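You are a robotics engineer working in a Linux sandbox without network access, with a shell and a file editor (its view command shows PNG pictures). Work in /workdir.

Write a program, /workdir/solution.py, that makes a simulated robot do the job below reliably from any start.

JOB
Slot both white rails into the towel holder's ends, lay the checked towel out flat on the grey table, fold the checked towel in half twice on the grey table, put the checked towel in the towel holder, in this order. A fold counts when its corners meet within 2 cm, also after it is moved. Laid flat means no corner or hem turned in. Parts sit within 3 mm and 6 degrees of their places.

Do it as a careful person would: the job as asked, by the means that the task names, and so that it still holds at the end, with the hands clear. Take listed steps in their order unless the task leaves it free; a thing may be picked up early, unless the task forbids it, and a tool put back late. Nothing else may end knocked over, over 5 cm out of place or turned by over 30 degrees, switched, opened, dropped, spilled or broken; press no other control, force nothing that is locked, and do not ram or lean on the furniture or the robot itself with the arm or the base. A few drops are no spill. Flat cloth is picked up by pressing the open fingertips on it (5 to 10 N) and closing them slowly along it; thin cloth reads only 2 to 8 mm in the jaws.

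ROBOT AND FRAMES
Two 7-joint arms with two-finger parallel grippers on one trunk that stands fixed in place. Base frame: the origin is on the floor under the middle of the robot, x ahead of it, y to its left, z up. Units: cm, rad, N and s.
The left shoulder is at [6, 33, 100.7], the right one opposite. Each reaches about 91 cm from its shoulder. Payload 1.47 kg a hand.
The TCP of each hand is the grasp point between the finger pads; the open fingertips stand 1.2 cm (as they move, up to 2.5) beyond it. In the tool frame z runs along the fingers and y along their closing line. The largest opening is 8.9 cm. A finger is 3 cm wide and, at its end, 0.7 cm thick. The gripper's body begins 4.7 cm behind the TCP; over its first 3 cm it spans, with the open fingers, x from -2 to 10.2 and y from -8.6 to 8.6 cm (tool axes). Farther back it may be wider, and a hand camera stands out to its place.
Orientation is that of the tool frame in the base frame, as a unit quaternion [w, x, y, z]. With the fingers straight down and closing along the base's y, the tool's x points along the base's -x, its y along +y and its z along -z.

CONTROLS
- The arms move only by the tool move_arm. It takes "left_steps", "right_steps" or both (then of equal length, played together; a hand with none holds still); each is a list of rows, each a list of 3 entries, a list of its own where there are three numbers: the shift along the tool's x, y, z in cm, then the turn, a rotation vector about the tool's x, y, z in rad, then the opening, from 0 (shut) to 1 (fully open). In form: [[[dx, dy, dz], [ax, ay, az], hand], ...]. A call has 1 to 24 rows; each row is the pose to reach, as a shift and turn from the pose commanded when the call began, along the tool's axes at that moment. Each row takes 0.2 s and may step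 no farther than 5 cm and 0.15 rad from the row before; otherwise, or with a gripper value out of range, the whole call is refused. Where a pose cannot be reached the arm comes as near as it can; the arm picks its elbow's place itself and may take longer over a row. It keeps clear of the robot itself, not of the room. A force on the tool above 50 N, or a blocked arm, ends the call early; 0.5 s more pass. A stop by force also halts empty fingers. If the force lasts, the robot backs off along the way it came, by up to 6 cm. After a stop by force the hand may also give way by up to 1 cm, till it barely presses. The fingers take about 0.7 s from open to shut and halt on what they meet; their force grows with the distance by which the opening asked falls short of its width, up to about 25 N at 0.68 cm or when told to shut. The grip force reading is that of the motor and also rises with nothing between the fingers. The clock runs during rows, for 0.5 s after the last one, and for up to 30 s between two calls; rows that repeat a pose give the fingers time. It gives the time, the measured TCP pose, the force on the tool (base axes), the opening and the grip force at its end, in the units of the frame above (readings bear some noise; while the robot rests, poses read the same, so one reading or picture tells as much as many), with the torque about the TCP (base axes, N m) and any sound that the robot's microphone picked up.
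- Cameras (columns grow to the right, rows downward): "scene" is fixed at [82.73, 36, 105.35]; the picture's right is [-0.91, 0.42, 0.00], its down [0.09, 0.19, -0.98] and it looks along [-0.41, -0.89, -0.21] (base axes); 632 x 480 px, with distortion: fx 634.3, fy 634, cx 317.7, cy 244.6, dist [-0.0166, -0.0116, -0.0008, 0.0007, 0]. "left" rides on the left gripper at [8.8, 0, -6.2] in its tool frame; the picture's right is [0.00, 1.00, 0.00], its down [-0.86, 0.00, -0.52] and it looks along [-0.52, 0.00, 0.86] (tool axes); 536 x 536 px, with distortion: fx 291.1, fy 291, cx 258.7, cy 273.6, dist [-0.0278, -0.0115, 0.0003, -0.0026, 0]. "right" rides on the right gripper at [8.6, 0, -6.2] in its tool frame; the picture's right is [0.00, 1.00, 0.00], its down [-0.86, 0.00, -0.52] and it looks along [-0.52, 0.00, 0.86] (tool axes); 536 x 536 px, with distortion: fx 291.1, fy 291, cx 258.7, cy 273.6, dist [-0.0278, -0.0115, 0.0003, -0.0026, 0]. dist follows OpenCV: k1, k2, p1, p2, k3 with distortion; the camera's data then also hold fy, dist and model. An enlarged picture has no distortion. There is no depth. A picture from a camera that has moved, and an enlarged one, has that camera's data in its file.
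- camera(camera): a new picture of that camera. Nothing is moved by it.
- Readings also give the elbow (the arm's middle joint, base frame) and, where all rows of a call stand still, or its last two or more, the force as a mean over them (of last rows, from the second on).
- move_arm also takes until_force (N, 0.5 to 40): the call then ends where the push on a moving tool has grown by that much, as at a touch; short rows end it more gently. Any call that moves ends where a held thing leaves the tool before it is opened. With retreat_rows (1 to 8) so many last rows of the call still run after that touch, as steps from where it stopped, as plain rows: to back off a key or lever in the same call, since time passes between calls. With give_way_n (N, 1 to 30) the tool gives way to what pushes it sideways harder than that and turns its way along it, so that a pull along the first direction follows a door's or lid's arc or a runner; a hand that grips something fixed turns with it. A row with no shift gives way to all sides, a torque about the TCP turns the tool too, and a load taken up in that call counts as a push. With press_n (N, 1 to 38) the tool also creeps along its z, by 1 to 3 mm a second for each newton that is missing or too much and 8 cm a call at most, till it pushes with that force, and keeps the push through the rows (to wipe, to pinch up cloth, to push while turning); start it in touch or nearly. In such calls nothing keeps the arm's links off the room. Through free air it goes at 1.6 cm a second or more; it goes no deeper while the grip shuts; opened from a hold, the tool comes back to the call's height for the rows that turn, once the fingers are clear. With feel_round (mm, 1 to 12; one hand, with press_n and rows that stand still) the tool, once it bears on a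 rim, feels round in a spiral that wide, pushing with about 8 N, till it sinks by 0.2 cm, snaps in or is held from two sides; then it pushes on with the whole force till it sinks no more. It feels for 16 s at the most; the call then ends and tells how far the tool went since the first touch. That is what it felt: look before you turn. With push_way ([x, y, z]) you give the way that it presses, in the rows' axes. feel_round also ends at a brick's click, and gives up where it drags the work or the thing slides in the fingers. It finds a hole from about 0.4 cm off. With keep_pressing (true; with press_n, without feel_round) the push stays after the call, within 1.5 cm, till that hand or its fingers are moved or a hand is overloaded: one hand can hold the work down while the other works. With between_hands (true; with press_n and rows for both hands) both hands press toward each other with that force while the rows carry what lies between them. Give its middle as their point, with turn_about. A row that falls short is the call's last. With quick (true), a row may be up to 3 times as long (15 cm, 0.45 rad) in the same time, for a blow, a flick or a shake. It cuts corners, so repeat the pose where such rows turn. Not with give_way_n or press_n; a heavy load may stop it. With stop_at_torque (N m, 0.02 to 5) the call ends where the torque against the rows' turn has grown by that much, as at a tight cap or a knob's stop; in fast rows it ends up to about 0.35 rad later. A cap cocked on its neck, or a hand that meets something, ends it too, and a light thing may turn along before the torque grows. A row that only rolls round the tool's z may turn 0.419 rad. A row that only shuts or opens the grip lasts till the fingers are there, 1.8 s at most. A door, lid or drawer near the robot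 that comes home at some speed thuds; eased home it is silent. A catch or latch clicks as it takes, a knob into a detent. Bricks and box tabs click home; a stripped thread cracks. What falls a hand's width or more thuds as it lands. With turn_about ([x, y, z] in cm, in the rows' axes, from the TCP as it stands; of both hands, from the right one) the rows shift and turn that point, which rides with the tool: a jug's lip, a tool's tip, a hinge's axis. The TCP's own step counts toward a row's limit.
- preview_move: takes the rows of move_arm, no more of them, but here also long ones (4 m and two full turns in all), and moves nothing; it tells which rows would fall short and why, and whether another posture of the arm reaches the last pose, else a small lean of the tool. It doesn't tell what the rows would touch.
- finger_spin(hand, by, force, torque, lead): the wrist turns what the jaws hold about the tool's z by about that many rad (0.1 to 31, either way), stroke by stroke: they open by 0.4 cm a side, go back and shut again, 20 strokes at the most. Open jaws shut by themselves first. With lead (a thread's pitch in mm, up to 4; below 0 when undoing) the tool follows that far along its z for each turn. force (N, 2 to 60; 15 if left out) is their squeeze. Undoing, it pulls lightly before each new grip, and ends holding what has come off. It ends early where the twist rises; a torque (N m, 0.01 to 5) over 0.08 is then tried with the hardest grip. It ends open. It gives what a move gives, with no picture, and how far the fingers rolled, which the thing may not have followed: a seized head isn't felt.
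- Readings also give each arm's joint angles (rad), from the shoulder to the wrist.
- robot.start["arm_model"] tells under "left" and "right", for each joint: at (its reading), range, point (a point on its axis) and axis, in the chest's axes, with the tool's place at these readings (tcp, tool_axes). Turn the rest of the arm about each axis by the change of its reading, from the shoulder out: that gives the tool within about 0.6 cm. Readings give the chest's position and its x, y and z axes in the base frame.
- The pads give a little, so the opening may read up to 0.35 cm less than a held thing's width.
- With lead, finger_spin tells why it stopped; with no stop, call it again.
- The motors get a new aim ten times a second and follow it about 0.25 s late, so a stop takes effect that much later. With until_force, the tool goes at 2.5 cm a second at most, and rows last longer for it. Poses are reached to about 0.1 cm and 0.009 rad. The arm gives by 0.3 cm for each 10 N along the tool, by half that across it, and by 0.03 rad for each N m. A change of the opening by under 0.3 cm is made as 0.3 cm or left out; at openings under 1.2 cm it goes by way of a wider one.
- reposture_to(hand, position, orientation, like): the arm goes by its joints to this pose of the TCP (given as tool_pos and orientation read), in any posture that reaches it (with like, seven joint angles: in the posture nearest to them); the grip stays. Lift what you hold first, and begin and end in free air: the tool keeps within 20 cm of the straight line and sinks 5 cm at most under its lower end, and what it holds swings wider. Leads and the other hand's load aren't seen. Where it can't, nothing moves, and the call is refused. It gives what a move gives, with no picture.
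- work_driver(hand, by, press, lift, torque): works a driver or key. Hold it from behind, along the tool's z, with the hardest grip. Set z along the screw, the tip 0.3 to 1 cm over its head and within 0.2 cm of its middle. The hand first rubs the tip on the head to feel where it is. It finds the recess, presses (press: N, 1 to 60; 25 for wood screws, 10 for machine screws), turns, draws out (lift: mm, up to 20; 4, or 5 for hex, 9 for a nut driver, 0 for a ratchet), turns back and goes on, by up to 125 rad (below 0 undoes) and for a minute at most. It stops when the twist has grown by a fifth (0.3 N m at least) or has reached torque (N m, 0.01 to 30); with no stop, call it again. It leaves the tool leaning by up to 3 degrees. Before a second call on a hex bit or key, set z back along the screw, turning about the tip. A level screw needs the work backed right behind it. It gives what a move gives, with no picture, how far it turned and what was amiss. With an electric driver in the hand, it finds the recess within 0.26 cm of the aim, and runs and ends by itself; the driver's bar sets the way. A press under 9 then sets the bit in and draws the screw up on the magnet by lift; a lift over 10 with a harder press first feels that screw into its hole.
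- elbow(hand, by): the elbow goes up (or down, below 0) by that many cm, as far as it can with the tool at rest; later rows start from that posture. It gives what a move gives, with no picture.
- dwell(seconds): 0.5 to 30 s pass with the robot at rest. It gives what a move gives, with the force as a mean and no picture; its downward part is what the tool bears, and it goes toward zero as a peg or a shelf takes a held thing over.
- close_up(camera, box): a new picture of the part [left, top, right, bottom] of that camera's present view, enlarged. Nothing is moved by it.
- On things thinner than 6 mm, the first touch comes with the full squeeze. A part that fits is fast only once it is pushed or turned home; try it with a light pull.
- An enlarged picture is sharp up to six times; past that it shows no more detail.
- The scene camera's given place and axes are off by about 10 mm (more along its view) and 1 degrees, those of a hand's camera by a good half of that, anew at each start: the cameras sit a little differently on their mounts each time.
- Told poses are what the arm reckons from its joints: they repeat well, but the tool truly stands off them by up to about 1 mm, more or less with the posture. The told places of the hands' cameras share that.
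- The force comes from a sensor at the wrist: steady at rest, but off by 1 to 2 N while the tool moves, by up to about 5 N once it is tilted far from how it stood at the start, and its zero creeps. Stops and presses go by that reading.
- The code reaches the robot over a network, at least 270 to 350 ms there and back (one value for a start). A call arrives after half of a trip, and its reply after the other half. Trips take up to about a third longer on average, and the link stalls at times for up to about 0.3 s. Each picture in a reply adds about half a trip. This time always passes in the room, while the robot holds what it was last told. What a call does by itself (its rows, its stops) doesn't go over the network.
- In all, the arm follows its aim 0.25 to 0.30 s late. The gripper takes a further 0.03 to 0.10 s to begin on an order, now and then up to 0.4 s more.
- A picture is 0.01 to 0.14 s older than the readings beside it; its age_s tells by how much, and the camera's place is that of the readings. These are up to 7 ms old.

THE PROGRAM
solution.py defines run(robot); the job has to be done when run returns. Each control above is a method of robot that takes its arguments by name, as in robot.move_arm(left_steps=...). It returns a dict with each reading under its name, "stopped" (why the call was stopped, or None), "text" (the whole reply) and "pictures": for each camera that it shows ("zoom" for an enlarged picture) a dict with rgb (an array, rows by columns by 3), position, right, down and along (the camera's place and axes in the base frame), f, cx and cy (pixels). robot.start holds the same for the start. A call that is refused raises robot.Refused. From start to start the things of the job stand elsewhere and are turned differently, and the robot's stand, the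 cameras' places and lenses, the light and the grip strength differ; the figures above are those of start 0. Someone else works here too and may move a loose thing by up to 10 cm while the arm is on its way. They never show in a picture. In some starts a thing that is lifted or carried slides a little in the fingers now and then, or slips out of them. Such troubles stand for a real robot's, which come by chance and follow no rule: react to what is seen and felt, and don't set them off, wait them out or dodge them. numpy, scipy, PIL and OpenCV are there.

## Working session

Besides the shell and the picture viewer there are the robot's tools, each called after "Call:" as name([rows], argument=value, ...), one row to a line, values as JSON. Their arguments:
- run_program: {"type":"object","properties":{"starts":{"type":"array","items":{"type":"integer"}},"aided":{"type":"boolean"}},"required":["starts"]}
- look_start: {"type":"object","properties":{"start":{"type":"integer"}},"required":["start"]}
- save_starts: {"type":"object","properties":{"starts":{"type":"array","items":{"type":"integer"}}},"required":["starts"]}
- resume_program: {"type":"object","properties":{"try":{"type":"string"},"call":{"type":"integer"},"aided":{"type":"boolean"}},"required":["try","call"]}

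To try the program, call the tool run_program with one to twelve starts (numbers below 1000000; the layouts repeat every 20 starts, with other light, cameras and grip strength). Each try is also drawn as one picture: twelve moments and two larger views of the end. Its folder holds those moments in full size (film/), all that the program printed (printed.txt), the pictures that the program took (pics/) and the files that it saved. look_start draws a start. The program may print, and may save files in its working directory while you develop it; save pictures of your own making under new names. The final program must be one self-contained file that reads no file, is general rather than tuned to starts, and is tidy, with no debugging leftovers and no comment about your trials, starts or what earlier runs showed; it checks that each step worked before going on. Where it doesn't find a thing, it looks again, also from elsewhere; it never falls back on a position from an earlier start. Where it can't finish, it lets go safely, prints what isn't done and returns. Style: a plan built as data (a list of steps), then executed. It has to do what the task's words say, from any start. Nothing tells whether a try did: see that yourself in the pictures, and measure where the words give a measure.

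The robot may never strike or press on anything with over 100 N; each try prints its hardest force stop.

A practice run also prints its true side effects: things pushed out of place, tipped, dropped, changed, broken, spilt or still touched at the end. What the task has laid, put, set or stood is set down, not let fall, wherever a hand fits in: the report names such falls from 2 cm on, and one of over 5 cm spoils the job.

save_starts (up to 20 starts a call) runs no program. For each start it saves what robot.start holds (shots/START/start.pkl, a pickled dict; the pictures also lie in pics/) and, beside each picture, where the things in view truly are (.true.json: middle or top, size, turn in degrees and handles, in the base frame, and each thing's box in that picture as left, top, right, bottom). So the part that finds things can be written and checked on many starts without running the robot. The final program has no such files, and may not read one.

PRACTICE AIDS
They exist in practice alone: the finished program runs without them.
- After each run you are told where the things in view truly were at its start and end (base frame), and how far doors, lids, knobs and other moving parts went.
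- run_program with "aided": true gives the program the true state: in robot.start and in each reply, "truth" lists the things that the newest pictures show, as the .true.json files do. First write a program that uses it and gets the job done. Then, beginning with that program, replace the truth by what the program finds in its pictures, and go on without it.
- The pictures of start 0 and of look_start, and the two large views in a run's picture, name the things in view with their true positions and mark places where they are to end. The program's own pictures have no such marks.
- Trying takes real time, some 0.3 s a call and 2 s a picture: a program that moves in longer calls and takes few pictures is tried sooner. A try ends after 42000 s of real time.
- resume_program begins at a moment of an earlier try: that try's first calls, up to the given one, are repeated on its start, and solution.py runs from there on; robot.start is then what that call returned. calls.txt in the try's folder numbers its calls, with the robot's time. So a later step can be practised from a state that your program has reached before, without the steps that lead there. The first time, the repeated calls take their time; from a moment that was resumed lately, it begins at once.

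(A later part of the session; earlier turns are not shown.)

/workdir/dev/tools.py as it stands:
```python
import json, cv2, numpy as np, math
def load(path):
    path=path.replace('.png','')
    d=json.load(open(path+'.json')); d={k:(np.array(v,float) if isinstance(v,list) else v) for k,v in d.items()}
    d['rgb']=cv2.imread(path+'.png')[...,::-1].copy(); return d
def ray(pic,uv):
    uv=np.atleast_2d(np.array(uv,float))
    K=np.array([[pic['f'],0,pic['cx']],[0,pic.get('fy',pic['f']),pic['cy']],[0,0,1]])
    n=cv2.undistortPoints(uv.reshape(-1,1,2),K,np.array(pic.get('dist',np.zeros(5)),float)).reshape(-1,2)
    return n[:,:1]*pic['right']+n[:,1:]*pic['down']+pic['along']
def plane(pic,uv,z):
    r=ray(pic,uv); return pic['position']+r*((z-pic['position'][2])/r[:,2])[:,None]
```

Call:
run_program(starts=[348,349,350,351,352,353,354,355,356,357,358,359])

```text
start 348: the program ran to its end; ended at 649 s after 229 calls; force stops 0; side effects: none; picture: runs/110_start348/film.png
truly, at the start (base frame, cm): towel holder middle [55.4, -29.6, 76.5], turned -128.0 degrees; white rail middle [57.6, -26.7, 76.9], turned -38.0 degrees; white rail middle [53.2, -32.4, 76.9], turned -38.0 degrees; checked towel middle [61.0, -0.1, 76.3], its own corners [[51.2, -1.8, 74.1], [57.9, -9.6, 74.9], [74.2, 8.3, 74.1], [55.2, -3.6, 78.7]], 18% lying open; grey table top [73.5, -13.0, 74.0], turned 90.0 degrees; towel holder top [55.4, -29.6, 74.8], turned -128.0 degrees
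truly, at the end (base frame, cm): towel holder middle [55.4, -29.6, 76.5], turned -128.0 degrees; white rail middle [43.1, -20.1, 76.9], turned 52.0 degrees; white rail middle [67.8, -39.0, 76.9], turned 52.0 degrees; checked towel middle [55.4, -28.4, 75.2], its own corners [[52.2, -15.1, 76.2], [51.8, -15.3, 74.9], [52.7, -14.7, 75.1], [52.8, -14.8, 75.5]], 27% lying open; grey table top [73.5, -13.0, 74.0], turned 90.0 degrees; towel holder top [55.4, -29.6, 74.8], turned -128.0 degrees
The rails are slotted, and the folded towel is in the holder.

start 349: the program ran to its end; ended at 1933 s after 650 calls; force stops 0; side effects: none; picture: runs/110_start349/film.png
truly, at the start (base frame, cm): towel holder middle [41.6, -49.0, 76.5], turned -24.0 degrees; white rail middle [38.3, -47.6, 76.9], turned 66.0 degrees; white rail middle [44.9, -50.5, 76.9], turned 66.0 degrees; checked towel middle [46.0, -10.1, 76.3], its own corners [[36.2, -11.8, 74.1], [42.9, -19.6, 74.9], [59.2, -1.7, 74.1], [40.2, -13.6, 78.7]], 18% lying open; grey table top [58.5, -23.0, 74.0], turned 90.0 degrees; towel holder top [41.6, -49.0, 74.8], turned -24.0 degrees
truly, at the end (base frame, cm): towel holder middle [41.6, -49.0, 76.5], turned -24.0 degrees; white rail middle [47.9, -34.8, 76.9], turned 156.0 degrees; white rail middle [35.2, -63.2, 76.9], turned -24.0 degrees; checked towel middle [41.7, -49.7, 75.2], its own corners [[53.7, -43.6, 75.1], [49.7, -45.0, 75.1], [53.5, -42.0, 74.9], [53.0, -43.0, 75.3]], 26% lying open; grey table top [58.5, -23.0, 74.0], turned 90.0 degrees; towel holder top [41.6, -49.0, 74.8], turned -24.0 degrees
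Could not see that it lies folded in the holder: the towel's corners do not meet.
Could not see that it lies folded in the holder: the towel's corners do not meet.
Could not see that it lies folded in the holder: the towel's corners do not meet.
Could not see that it lies folded in the holder: the towel's corners do not meet.
Could not lay the towel flat: the towel's far hem does not lie open.
The rails are slotted, and the folded towel is in the holder.

start 350: the program ran to its end; ended at 2549 s after 937 calls; force stops 0; side effects: none; picture: runs/110_start350/film.png
truly, at the start (base frame, cm): towel holder middle [56.8, -55.3, 76.5], turned -102.0 degrees; white rail middle [57.5, -51.8, 76.9], turned -12.0 degrees; white rail middle [56.0, -58.8, 76.9], turned -12.0 degrees; checked towel middle [51.0, -20.1, 76.3], its own corners [[41.2, -21.8, 74.1], [47.9, -29.6, 74.9], [64.2, -11.7, 74.1], [45.2, -23.6, 78.7]], 18% lying open; grey table top [63.5, -33.0, 74.0], turned 90.0 degrees; towel holder top [56.8, -55.3, 74.8], turned -102.0 degrees
truly, at the end (base frame, cm): towel holder middle [56.8, -55.6, 76.5], turned -102.0 degrees; white rail middle [72.0, -59.0, 76.9], turned -102.0 degrees; white rail middle [41.6, -52.3, 76.9], turned -102.0 degrees; checked towel middle [56.4, -55.1, 75.1], its own corners [[47.6, -44.5, 75.1], [47.6, -45.1, 76.4], [48.0, -44.1, 75.3], [47.9, -44.2, 75.2]], 26% lying open; grey table top [63.5, -33.0, 74.0], turned 90.0 degrees; towel holder top [56.8, -55.6, 74.8], turned -102.0 degrees
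Could not slot the first rail: the rail does not go into its slot.
Could not slot the first rail: the rail does not go into its slot.
Could not slot the first rail: the rail does not go into its slot.
Could not slot the first rail: the rail does not go into its slot.
Could not slot the first rail: the rail does not go into its slot.
Could not slot the first rail: the rail does not go into its slot.
Could not lay it down by that hem: stopped in row 9 (right hand): the held thing left the tool; the commanded pose is now the measured one.
Could not see that the second fold meets: the towel's corners do not meet.
Could not see that the second fold meets: the towel's corners do not meet.
Could not see that the second fold meets: the towel's corners do not meet.
Could not see that the second fold meets: the towel's corners do not meet.
Could not take it by a hem: no corner lies next to the held one.
The rails are slotted, and the folded towel is in the holder.

start 351: the program ran to its end; ended at 2439 s after 791 calls; force stops 0; side effects: none; picture: runs/110_start351/film.png
truly, at the start (base frame, cm): towel holder middle [55.1, -57.5, 76.5], turned 88.0 degrees; white rail middle [55.0, -61.1, 76.9], turned 178.0 degrees; white rail middle [55.2, -53.9, 76.9], turned 178.0 degrees; checked towel middle [56.0, -20.1, 76.3], its own corners [[46.2, -21.8, 74.1], [52.9, -29.6, 74.9], [69.2, -11.7, 74.1], [50.2, -23.6, 78.7]], 18% lying open; grey table top [68.5, -33.0, 74.0], turned 90.0 degrees; towel holder top [55.1, -57.5, 74.8], turned 88.0 degrees
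truly, at the end (base frame, cm): towel holder middle [55.1, -57.5, 76.5], turned 88.0 degrees; white rail middle [39.5, -56.9, 76.9], turned 88.0 degrees; white rail middle [70.6, -58.2, 76.9], turned 88.0 degrees; checked towel middle [54.7, -57.5, 75.2], its own corners [[65.8, -65.6, 76.0], [65.7, -65.3, 75.8], [66.2, -64.4, 74.9], [65.8, -64.7, 76.6]], 25% lying open; grey table top [68.5, -33.0, 74.0], turned 90.0 degrees
Could not take it by a hem: stopped in row 4 (right hand): the held thing left the tool; the commanded pose is now the measured one.
Could not take it by a hem: stopped in row 3 (right hand): the held thing left the tool; the commanded pose is now the measured one.
Could not take it by a hem: no corner lies next to the held one.
Could not take it by a hem: no corner lies next to the held one.
Could not lay the towel flat: the towel's far hem does not lie open.
Could not lay the towel flat: the towel does not come to lie flat.
Could not lay the towel flat: the towel's far hem does not lie open.
Could not see that it lies folded in the holder: the towel's corners do not meet.
Not done: see that it lies folded in the holder; take the hands clear.

start 352: the program ran to its end; ended at 2405 s after 756 calls; force stops 0; side effects: none; picture: runs/110_start352/film.png
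truly, at the start (base frame, cm): towel holder middle [48.4, -33.4, 76.5], turned 101.0 degrees; white rail middle [49.1, -36.9, 76.9], turned -169.0 degrees; white rail middle [47.8, -29.8, 76.9], turned -169.0 degrees; checked towel middle [56.0, -0.1, 76.3], its own corners [[46.2, -1.8, 74.1], [52.9, -9.6, 74.9], [69.2, 8.3, 74.1], [50.2, -3.6, 78.7]], 18% lying open; grey table top [68.5, -13.0, 74.0], turned 90.0 degrees; towel holder top [48.4, -33.4, 74.8], turned 101.0 degrees
truly, at the end (base frame, cm): towel holder middle [48.5, -33.4, 76.5], turned 100.0 degrees; white rail middle [33.2, -36.1, 76.9], turned 100.0 degrees; white rail middle [63.8, -30.6, 76.9], turned 100.0 degrees; checked towel middle [59.5, 3.1, 74.2], its own corners [[36.7, -14.5, 74.1], [36.3, 18.1, 74.1], [82.3, 20.5, 74.1], [81.6, -10.4, 74.1]], 99% lying open; grey table top [68.5, -13.0, 74.0], turned 90.0 degrees; towel holder top [48.5, -33.4, 74.8], turned 100.0 degrees
Could not see that it lies folded in the holder: the towel's corners do not meet.
Could not see that it lies folded in the holder: the towel's corners do not meet.
Could not take it by a hem: the corners in hand do not end one hem.
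Could not take the opposite corner: the towel does not hang from a corner.
Could not take it by a hem: the towel's corner cannot be pinched.
Could not take the opposite corner: the towel does not hang from a corner.
Could not take it by a hem: no corner lies next to the held one.
Could not lay the towel flat: the towel does not come to lie flat.
Not done: take the towel by a corner; take the opposite corner; take it by a hem; lay it down by that hem; lay the towel flat; pinch its middle; fold it in half; see that the first fold meets; pinch its new middle; fold it in half again; look at the holder again; see that the second fold meets; slide the folded towel up to the holder; gather its closed edge; draw it into the holder; see that it lies folded in the holder; take the hands clear.

start 353: the program ran to its end; ended at 2853 s after 886 calls; force stops 0; side effects: none; picture: runs/110_start353/film.png
truly, at the start (base frame, cm): towel holder middle [47.0, -60.3, 76.5], turned 171.0 degrees; white rail middle [50.5, -60.9, 76.9], turned -99.0 degrees; white rail middle [43.4, -59.7, 76.9], turned -99.0 degrees; checked towel middle [46.0, -25.2, 76.3], its own corners [[36.2, -26.8, 74.1], [42.9, -34.6, 74.9], [59.2, -16.7, 74.1], [40.2, -28.6, 78.7]], 18% lying open; grey table top [58.5, -38.0, 74.0], turned 90.0 degrees; towel holder top [47.0, -60.3, 74.8], turned 171.0 degrees; laundry tub middle [54.3, 8.7, 78.2], turned -79.0 degrees
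truly, at the end (base frame, cm): towel holder middle [47.0, -60.3, 76.5], turned 170.0 degrees; white rail middle [49.7, -44.9, 76.9], turned -10.0 degrees; white rail middle [44.5, -75.6, 76.9], turned -9.0 degrees; checked towel middle [47.4, -60.5, 75.3], its own corners [[58.1, -51.9, 75.0], [56.5, -50.1, 75.4], [55.3, -48.8, 75.0], [57.1, -51.6, 75.3]], 27% lying open; grey table top [58.5, -38.0, 74.0], turned 90.0 degrees; towel holder top [47.0, -60.3, 74.8], turned 170.0 degrees
Could not take it by a hem: no corner lies next to the held one.
Could not lay the towel flat: the towel does not come to lie flat.
Could not see that the second fold meets: the towel's corners do not meet.
Could not see that the second fold meets: the towel's corners do not meet.
Could not lay the towel flat: the towel's far hem does not lie open.
Could not see that it lies folded in the holder: the towel's corners do not meet.
Not done: see that it lies folded in the holder; take the hands clear.

start 354: the program ran to its end; ended at 618 s after 220 calls; force stops 0; side effects: none; picture: runs/110_start354/film.png
truly, at the start (base frame, cm): towel holder middle [48.7, -38.6, 76.5], turned -19.0 degrees; white rail middle [45.3, -37.4, 76.9], turned 71.0 degrees; white rail middle [52.1, -39.8, 76.9], turned 71.0 degrees; checked towel middle [51.0, -5.1, 76.3], its own corners [[41.2, -6.8, 74.1], [47.9, -14.6, 74.9], [64.2, 3.3, 74.1], [45.2, -8.6, 78.7]], 18% lying open; grey table top [63.5, -18.0, 74.0], turned 90.0 degrees; towel holder top [48.7, -38.6, 74.8], turned -19.0 degrees; teal t-shirt middle [65.6, -76.8, 77.6], its own corners (two of the hem, then the upper outer ends) [[67.0, -85.0, 74.6], [65.2, -78.1, 74.5], [76.0, -72.1, 74.5],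 [58.2, -82.5, 74.5]], the middle of its top edge [68.1, -69.0, 75.0], 19% lying open; laundry tub middle [66.5, -77.6, 78.2], turned -90.0 degrees
truly, at the end (base frame, cm): towel holder middle [48.8, -38.6, 76.5], turned -20.0 degrees; white rail middle [54.0, -23.9, 76.9], turned -20.0 degrees; white rail middle [43.6, -53.3, 76.9], turned -20.0 degrees; checked towel middle [49.3, -39.3, 75.2], its own corners [[60.7, -32.0, 75.9], [60.4, -31.2, 75.0], [61.4, -32.2, 75.0], [61.3, -32.5, 75.1]], 27% lying open; grey table top [63.5, -18.0, 74.0], turned 90.0 degrees; towel holder top [48.8, -38.6, 74.8], turned -20.0 degrees
Could not see that it lies folded in the holder: the towel's corners do not meet.
The rails are slotted, and the folded towel is in the holder.

start 355: the program ran to its end; ended at 1390 s after 454 calls; force stops 0; side effects: none; picture: runs/110_start355/film.png
truly, at the start (base frame, cm): towel holder middle [56.2, -51.6, 76.5], turned -74.0 degrees; white rail middle [55.2, -48.1, 76.9], turned 16.0 degrees; white rail middle [57.2, -55.1, 76.9], turned 16.0 degrees; checked towel middle [51.0, -10.1, 76.3], its own corners [[41.2, -11.8, 74.1], [47.9, -19.6, 74.9], [64.2, -1.7, 74.1], [45.2, -13.6, 78.7]], 18% lying open; grey table top [63.5, -23.0, 74.0], turned 90.0 degrees; towel holder top [56.2, -51.6, 74.8], turned -74.0 degrees; laundry tub middle [68.4, 27.6, 78.2], turned -117.0 degrees
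truly, at the end (base frame, cm): towel holder middle [56.1, -51.7, 76.5], turned -74.0 degrees; white rail middle [71.1, -47.3, 76.9], turned -74.0 degrees; white rail middle [41.2, -56.0, 76.9], turned -74.0 degrees; checked towel middle [55.4, -52.2, 75.3], its own corners [[68.6, -56.2, 74.9], [68.1, -56.3, 75.2], [68.2, -56.1, 76.3], [69.0, -55.3, 74.9]], 25% lying open; grey table top [63.5, -23.0, 74.0], turned 90.0 degrees; towel holder top [56.1, -51.7, 74.8], turned -74.0 degrees
Could not slot the first rail: stopped in row 10 (right hand): the held thing left the tool; the commanded pose is now the measured one.
Could not lay the towel flat: stopped in row 3 (right hand): the held thing left the tool; the commanded pose is now the measured one.
The rails are slotted, and the folded towel is in the holder.

start 356: the program ran to its end; ended at 1057 s after 359 calls; force stops 0; side effects: none; picture: runs/110_start356/film.png
truly, at the start (base frame, cm): towel holder middle [44.7, -53.3, 76.5], turned 93.0 degrees; white rail middle [44.9, -56.9, 76.9], turned -177.0 degrees; white rail middle [44.5, -49.7, 76.9], turned -177.0 degrees; checked towel middle [46.0, -15.2, 76.3], its own corners [[36.2, -16.8, 74.1], [42.9, -24.6, 74.9], [59.2, -6.7, 74.1], [40.2, -18.6, 78.7]], 18% lying open; grey table top [58.5, -28.0, 74.0], turned 90.0 degrees; towel holder top [44.7, -53.3, 74.8], turned 93.0 degrees
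truly, at the end (base frame, cm): towel holder middle [44.8, -53.3, 76.5], turned 93.0 degrees; white rail middle [29.3, -54.1, 76.9], turned 93.0 degrees; white rail middle [60.3, -52.5, 76.9], turned 93.0 degrees; checked towel middle [44.8, -53.4, 75.2], its own corners [[56.7, -60.7, 75.5], [56.7, -60.5, 75.0], [57.0, -59.6, 74.9], [55.9, -59.6, 76.4]], 27% lying open; grey table top [58.5, -28.0, 74.0], turned 90.0 degrees
Could not take it by a hem: stopped in row 4 (right hand): the held thing left the tool; the commanded pose is now the measured one.
Could not take it by a hem: no corner lies next to the held one.
Could not take it by a hem: no corner lies next to the held one.
The rails are slotted, and the folded towel is in the holder.

start 357: the program ran to its end; ended at 670 s after 242 calls; force stops 0; side effects: none; picture: runs/110_start357/film.png
truly, at the start (base frame, cm): towel holder middle [52.0, -41.1, 76.5], turned 90.0 degrees; white rail middle [52.0, -44.7, 76.9], turned -180.0 degrees; white rail middle [51.9, -37.5, 76.9], turned -180.0 degrees; checked towel middle [46.0, -5.2, 76.3], its own corners [[36.2, -6.8, 74.1], [42.9, -14.6, 74.9], [59.2, 3.3, 74.1], [40.2, -8.6, 78.7]], 18% lying open; grey table top [58.5, -18.0, 74.0], turned 90.0 degrees; towel holder top [52.0, -41.1, 74.8], turned 90.0 degrees; laundry tub middle [52.3, 28.8, 78.2], turned -66.0 degrees; teal t-shirt middle [60.6, -76.8, 77.6], its own corners (two of the hem, then the upper outer ends) [[61.9, -85.0, 74.6], [60.2, -78.1, 74.5], [71.0, -72.1, 74.5], [53.1, -82.5, 74.5]], the middle of its top edge [63.1, -69.0, 75.0], 19% lying open; laundry tub middle [61.5, -77.6, 78.2], turned -90.0 degrees
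truly, at the end (base frame, cm): towel holder middle [52.0, -41.2, 76.5], turned 90.0 degrees; white rail middle [36.5, -41.2, 76.9], turned 90.0 degrees; white rail middle [67.6, -41.0, 76.9], turned 90.0 degrees; checked towel middle [51.7, -42.6, 75.2], its own corners [[62.7, -50.9, 75.7], [62.6, -50.9, 74.9], [62.2, -51.5, 74.9], [62.2, -51.5, 75.3]], 25% lying open; grey table top [58.5, -18.0, 74.0], turned 90.0 degrees; towel holder top [52.0, -41.2, 74.8], turned 90.0 degrees; laundry tub middle [52.3, 28.8, 78.2], turned -66.0 degrees
Could not slot the first rail: stopped in row 6 (right hand): the held thing left the tool; the commanded pose is now the measured one.
The rails are slotted, and the folded towel is in the holder.

start 358: the program ran to its end; ended at 1646 s after 549 calls; force stops 0; side effects: none; picture: runs/110_start358/film.png
truly, at the start (base frame, cm): towel holder middle [50.9, -49.9, 76.5], turned 121.0 degrees; white rail middle [52.7, -53.0, 76.9], turned -149.0 degrees; white rail middle [49.0, -46.9, 76.9], turned -149.0 degrees; checked towel middle [51.0, -10.2, 76.3], its own corners [[41.2, -11.8, 74.1], [47.9, -19.6, 74.9], [64.2, -1.7, 74.1], [45.2, -13.6, 78.7]], 18% lying open; grey table top [63.5, -23.0, 74.0], turned 90.0 degrees; towel holder top [50.9, -49.9, 74.8], turned 121.0 degrees
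truly, at the end (base frame, cm): towel holder middle [50.9, -50.0, 76.5], turned 121.0 degrees; white rail middle [37.5, -58.0, 76.9], turned 121.0 degrees; white rail middle [64.3, -42.0, 76.9], turned 121.0 degrees; checked towel middle [50.9, -51.3, 75.3], its own corners [[64.5, -52.8, 75.9], [64.3, -52.4, 75.1], [64.5, -53.5, 75.2], [62.2, -53.2, 75.2]], 26% lying open; grey table top [63.5, -23.0, 74.0], turned 90.0 degrees; towel holder top [50.9, -50.0, 74.8], turned 121.0 degrees
Could not slot the second rail: stopped in row 17 (right hand): the held thing left the tool; the commanded pose is now the measured one.
Could not see that it lies folded in the holder: the towel's corners do not meet.
Could not see that it lies folded in the holder: the towel's corners do not meet.
Could not take it by a hem: stopped in row 15 (right hand): the held thing left the tool; the commanded pose is now the measured one.
Could not lay the towel flat: the towel's far hem does not lie open.
The rails are slotted, and the folded towel is in the holder.

start 359: the program ran to its end; ended at 2746 s after 924 calls; force stops 0; side effects: none; picture: runs/110_start359/film.png
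truly, at the start (base frame, cm): towel holder middle [47.1, -39.7, 76.5], turned -130.0 degrees; white rail middle [49.4, -36.9, 76.9], turned -40.0 degrees; white rail middle [44.8, -42.5, 76.9], turned -40.0 degrees; checked towel middle [51.0, -5.2, 76.3], its own corners [[41.2, -6.8, 74.1], [47.9, -14.6, 74.9], [64.2, 3.3, 74.1], [45.2, -8.6, 78.7]], 18% lying open; grey table top [63.5, -18.0, 74.0], turned 90.0 degrees; towel holder top [47.1, -39.7, 74.8], turned -130.0 degrees
truly, at the end (base frame, cm): towel holder middle [46.7, -39.8, 76.5], turned -129.0 degrees; white rail middle [34.6, -29.9, 76.9], turned 51.0 degrees; white rail middle [58.7, -49.6, 76.9], turned 51.0 degrees; checked towel middle [56.1, -0.2, 74.5], its own corners [[66.0, 9.8, 74.8], [61.4, 11.5, 75.2], [65.9, 10.0, 74.1], [66.3, 9.0, 74.4]], 27% lying open; grey table top [63.5, -18.0, 74.0], turned 90.0 degrees; towel holder top [46.7, -39.8, 74.8], turned -129.0 degrees; laundry tub middle [58.5, 35.0, 78.2], turned -79.0 degrees
Could not slot the first rail: the rail does not go into its slot.
Could not see that it lies folded in the holder: the towel's corners do not meet.
Could not see that it lies folded in the holder: the towel's corners do not meet.
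Could not lay the towel flat: the towel's far hem does not lie open.
Could not lay the towel flat: the towel's far hem does not lie open.
Could not pinch its new middle: the jaws do not catch the lower layer.
Could not see that the second fold meets: the towel's corners do not meet.
Could not see that the second fold meets: the towel's corners do not meet.
Could not pinch its new middle: the jaws do not catch the lower layer.
Could not see that the second fold meets: the towel's corners do not meet.
Not done: see that the second fold meets; slide the folded towel up to the holder; gather its closed edge; draw it into the holder; see that it lies folded in the holder; take the hands clear.
```

```bash
cd /workdir; ls runs/110_start349/pics | wc -l; ls runs/110_start349/pics | head -20 | tr '\n' ' '; cat runs/110_start349/pics/$(ls runs/110_start349/pics | grep json | sed -n 10p); cat dev/kit.py; cat dev/w5.py; cat dev/mont.py; nproc
```

```text
150
000_left.json 000_left.png 000_right.json 000_right.png 000_scene.json 000_scene.png 005_right.json 005_right.png 008_right.json 008_right.png 011_right.json 011_right.png 013_right.json 013_right.png 016_right.json 016_right.png 018_right.json 018_right.png 021_right.json 021_right.png {"position": [41.77, -48.93, 111.96], "right": [-0.4093, -0.9124, 0.0005], "down": [-0.878, 0.394, 0.2717], "along": [-0.2481, 0.1109, -0.9624], "f": 291.1, "cx": 258.7, "cy": 273.6, "fy": 291.0, "dist": [-0.0278, -0.0115, 0.0003, -0.0026, 0], "model": "radial", "age_s": 0.038}import os, sys, glob, json, pickle, importlib.util, types, time
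sys.path.insert(0, '/workdir/dev')
import numpy as np, cv2
from tools import load
from mont import mont
from lay import things
S = types.ModuleType('S'); sys.modules['S'] = S
exec(compile(''.join(open(f).read() for f in sorted(glob.glob('/workdir/src/*.py'))), 'src', 'exec'), S.__dict__)
def sdir(s): return f'/workdir/runs/023_start{s}' if s < 9 else f'/workdir/runs/024_start{s}'
def views(d, mount=None, cam='right'):
    mount = np.zeros(6) if mount is None else mount
    return [S.View(load(f), mount) for f in sorted(glob.glob(d + f'/pics/*_{cam}.png')) if '/000_' not in f]
np.set_printoptions(precision=2, suppress=True, linewidth=170)
def _r(a): return round(float(a), 2) if isinstance(a, float) else [_r(b) for b in a] if isinstance(a, (list, tuple)) else a
S.log = lambda *a: print(*map(_r, a)); S.dump = lambda *a: None
def undump(f):
    def un(o):
        if isinstance(o, list): return [un(b) for b in o]
        if isinstance(o, dict) and '_class' in o:
            x = object.__new__(getattr(S, o.pop('_class'))); x.__dict__.update(o); return x
        return o
    return un(pickle.load(open(f, 'rb')))
from kit import *
from w1 import samples
import math, multiprocessing as mp
S.truth=lambda *a:None
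def un(o):
    if isinstance(o,list): return [un(b) for b in o]
    if isinstance(o,dict) and '_class' in o:
        x=object.__new__(getattr(S,o['_class'])); x.__dict__.update({k:un(v) for k,v in o.items() if k!='_class'}); return x
    return o
def one(s):
    out=[]; S.log=lambda *a:out.append(a)
    d=os.path.dirname(s['file']); n=int(s['file'].split('_')[-2])
    fs=sorted((f for f in glob.glob(d+'/dump_*_cloth.pkl') if int(f.split('_')[-2])<n),key=lambda f:-int(f.split('_')[-2]))
    flat=None
    for f in fs[:8]:
        try: c=S.Cloth(*undump(f),0)
        except S.Trouble: continue
        if c.area>1450: flat=c; break
    if flat is None: return None
    q=flat.quadrangle()[0]; ang=S.nearest_turn(S.angle_of(q[1]-q[0]),0)
    outline={'c1':S.HALF,'c3':S.STOWED}.get(s['kind'],S.QUARTER)
    sp=types.SimpleNamespace(table=types.SimpleNamespace(room=lambda *a:np.ones(1)))
    def obs(dist,z): sp.cloth=S.Cloth(*undump(s['file']),0,z); return sp.cloth
    sp.observe=obs
    fo=object.__new__(S.Folder); fo.spreader=sp; fo.margins=flat.stripes(ang).offsets
    p=s['packet']; p=S.Spot(*p) if isinstance(p,tuple) else p
    if s['kind']=='c1':
        hem=S.angle_of(s['C'][:,:2].mean(0)-p.centre); p=S.Spot(p.centre,hem)
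    fo.packet=p
    try: fo.check(outline); ok=True
    except S.Trouble: ok=False
    sp_=[a for a in out if a[0]=='spread'][0]
    top=s['C'][np.argmin(np.linalg.norm(s['C'][:,:2]-sp_[4],axis=1))]
    return s['run'],s['kind'],s['spread'],ok,round(sp_[1],1),round(sp_[3],1),fo.margins.round(2),round(np.linalg.norm(top[:2]-sp_[4]),1)
if __name__=='__main__':
    L=list(samples(*sys.argv[1:])) if len(sys.argv)>1 else pickle.load(open('/workdir/tmp/samples.pkl','rb'))
    with mp.Pool(4) as P: R=[r for r in P.map(one,L) if r]
    for r in sorted(R,key=lambda r:(r[1],r[2])):
        if os.environ.get("ALL") or len(sys.argv)>1 or (r[2]<=2)!=r[3] or r[2]>2: print(*r)
    print(len(R),'false rejects',sum(r[2]<=2 and not r[3] for r in R),'misses',sum(r[2]>2 and r[3] for r in R))
    M=np.array([r[6] for r in R]); print(np.unique(M.round(1),axis=0).tolist())
import sys, cv2, numpy as np, os
def mont(files, out, cols=3, h=536, label=True):
    ims=[]
    for f in files:
        im = cv2.imread(f) if isinstance(f,str) else f
        s=h/im.shape[0]; im=cv2.resize(im,None,fx=s,fy=s,interpolation=cv2.INTER_AREA if s<1 else cv2.INTER_CUBIC)
        if label and isinstance(f,str): cv2.putText(im,os.path.basename(f)[:-4],(4,16),0,0.5,(0,0,255),1,cv2.LINE_AA)
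        ims.append(im)
    W=max(i.shape[1] for i in ims)
    ims=[cv2.copyMakeBorder(i[:h],0,h-min(h,i.shape[0]),0,W-i.shape[1],0) for i in ims]
    cols=min(cols,len(ims))
    while len(ims)%cols: ims.append(ims[0]*0)
    cv2.imwrite(out,np.vstack([np.hstack(ims[r:r+cols]) for r in range(0,len(ims),cols)]))
if __name__=='__main__':
    mont(sys.argv[4:], sys.argv[1], int(sys.argv[2]), int(sys.argv[3]))
2
```

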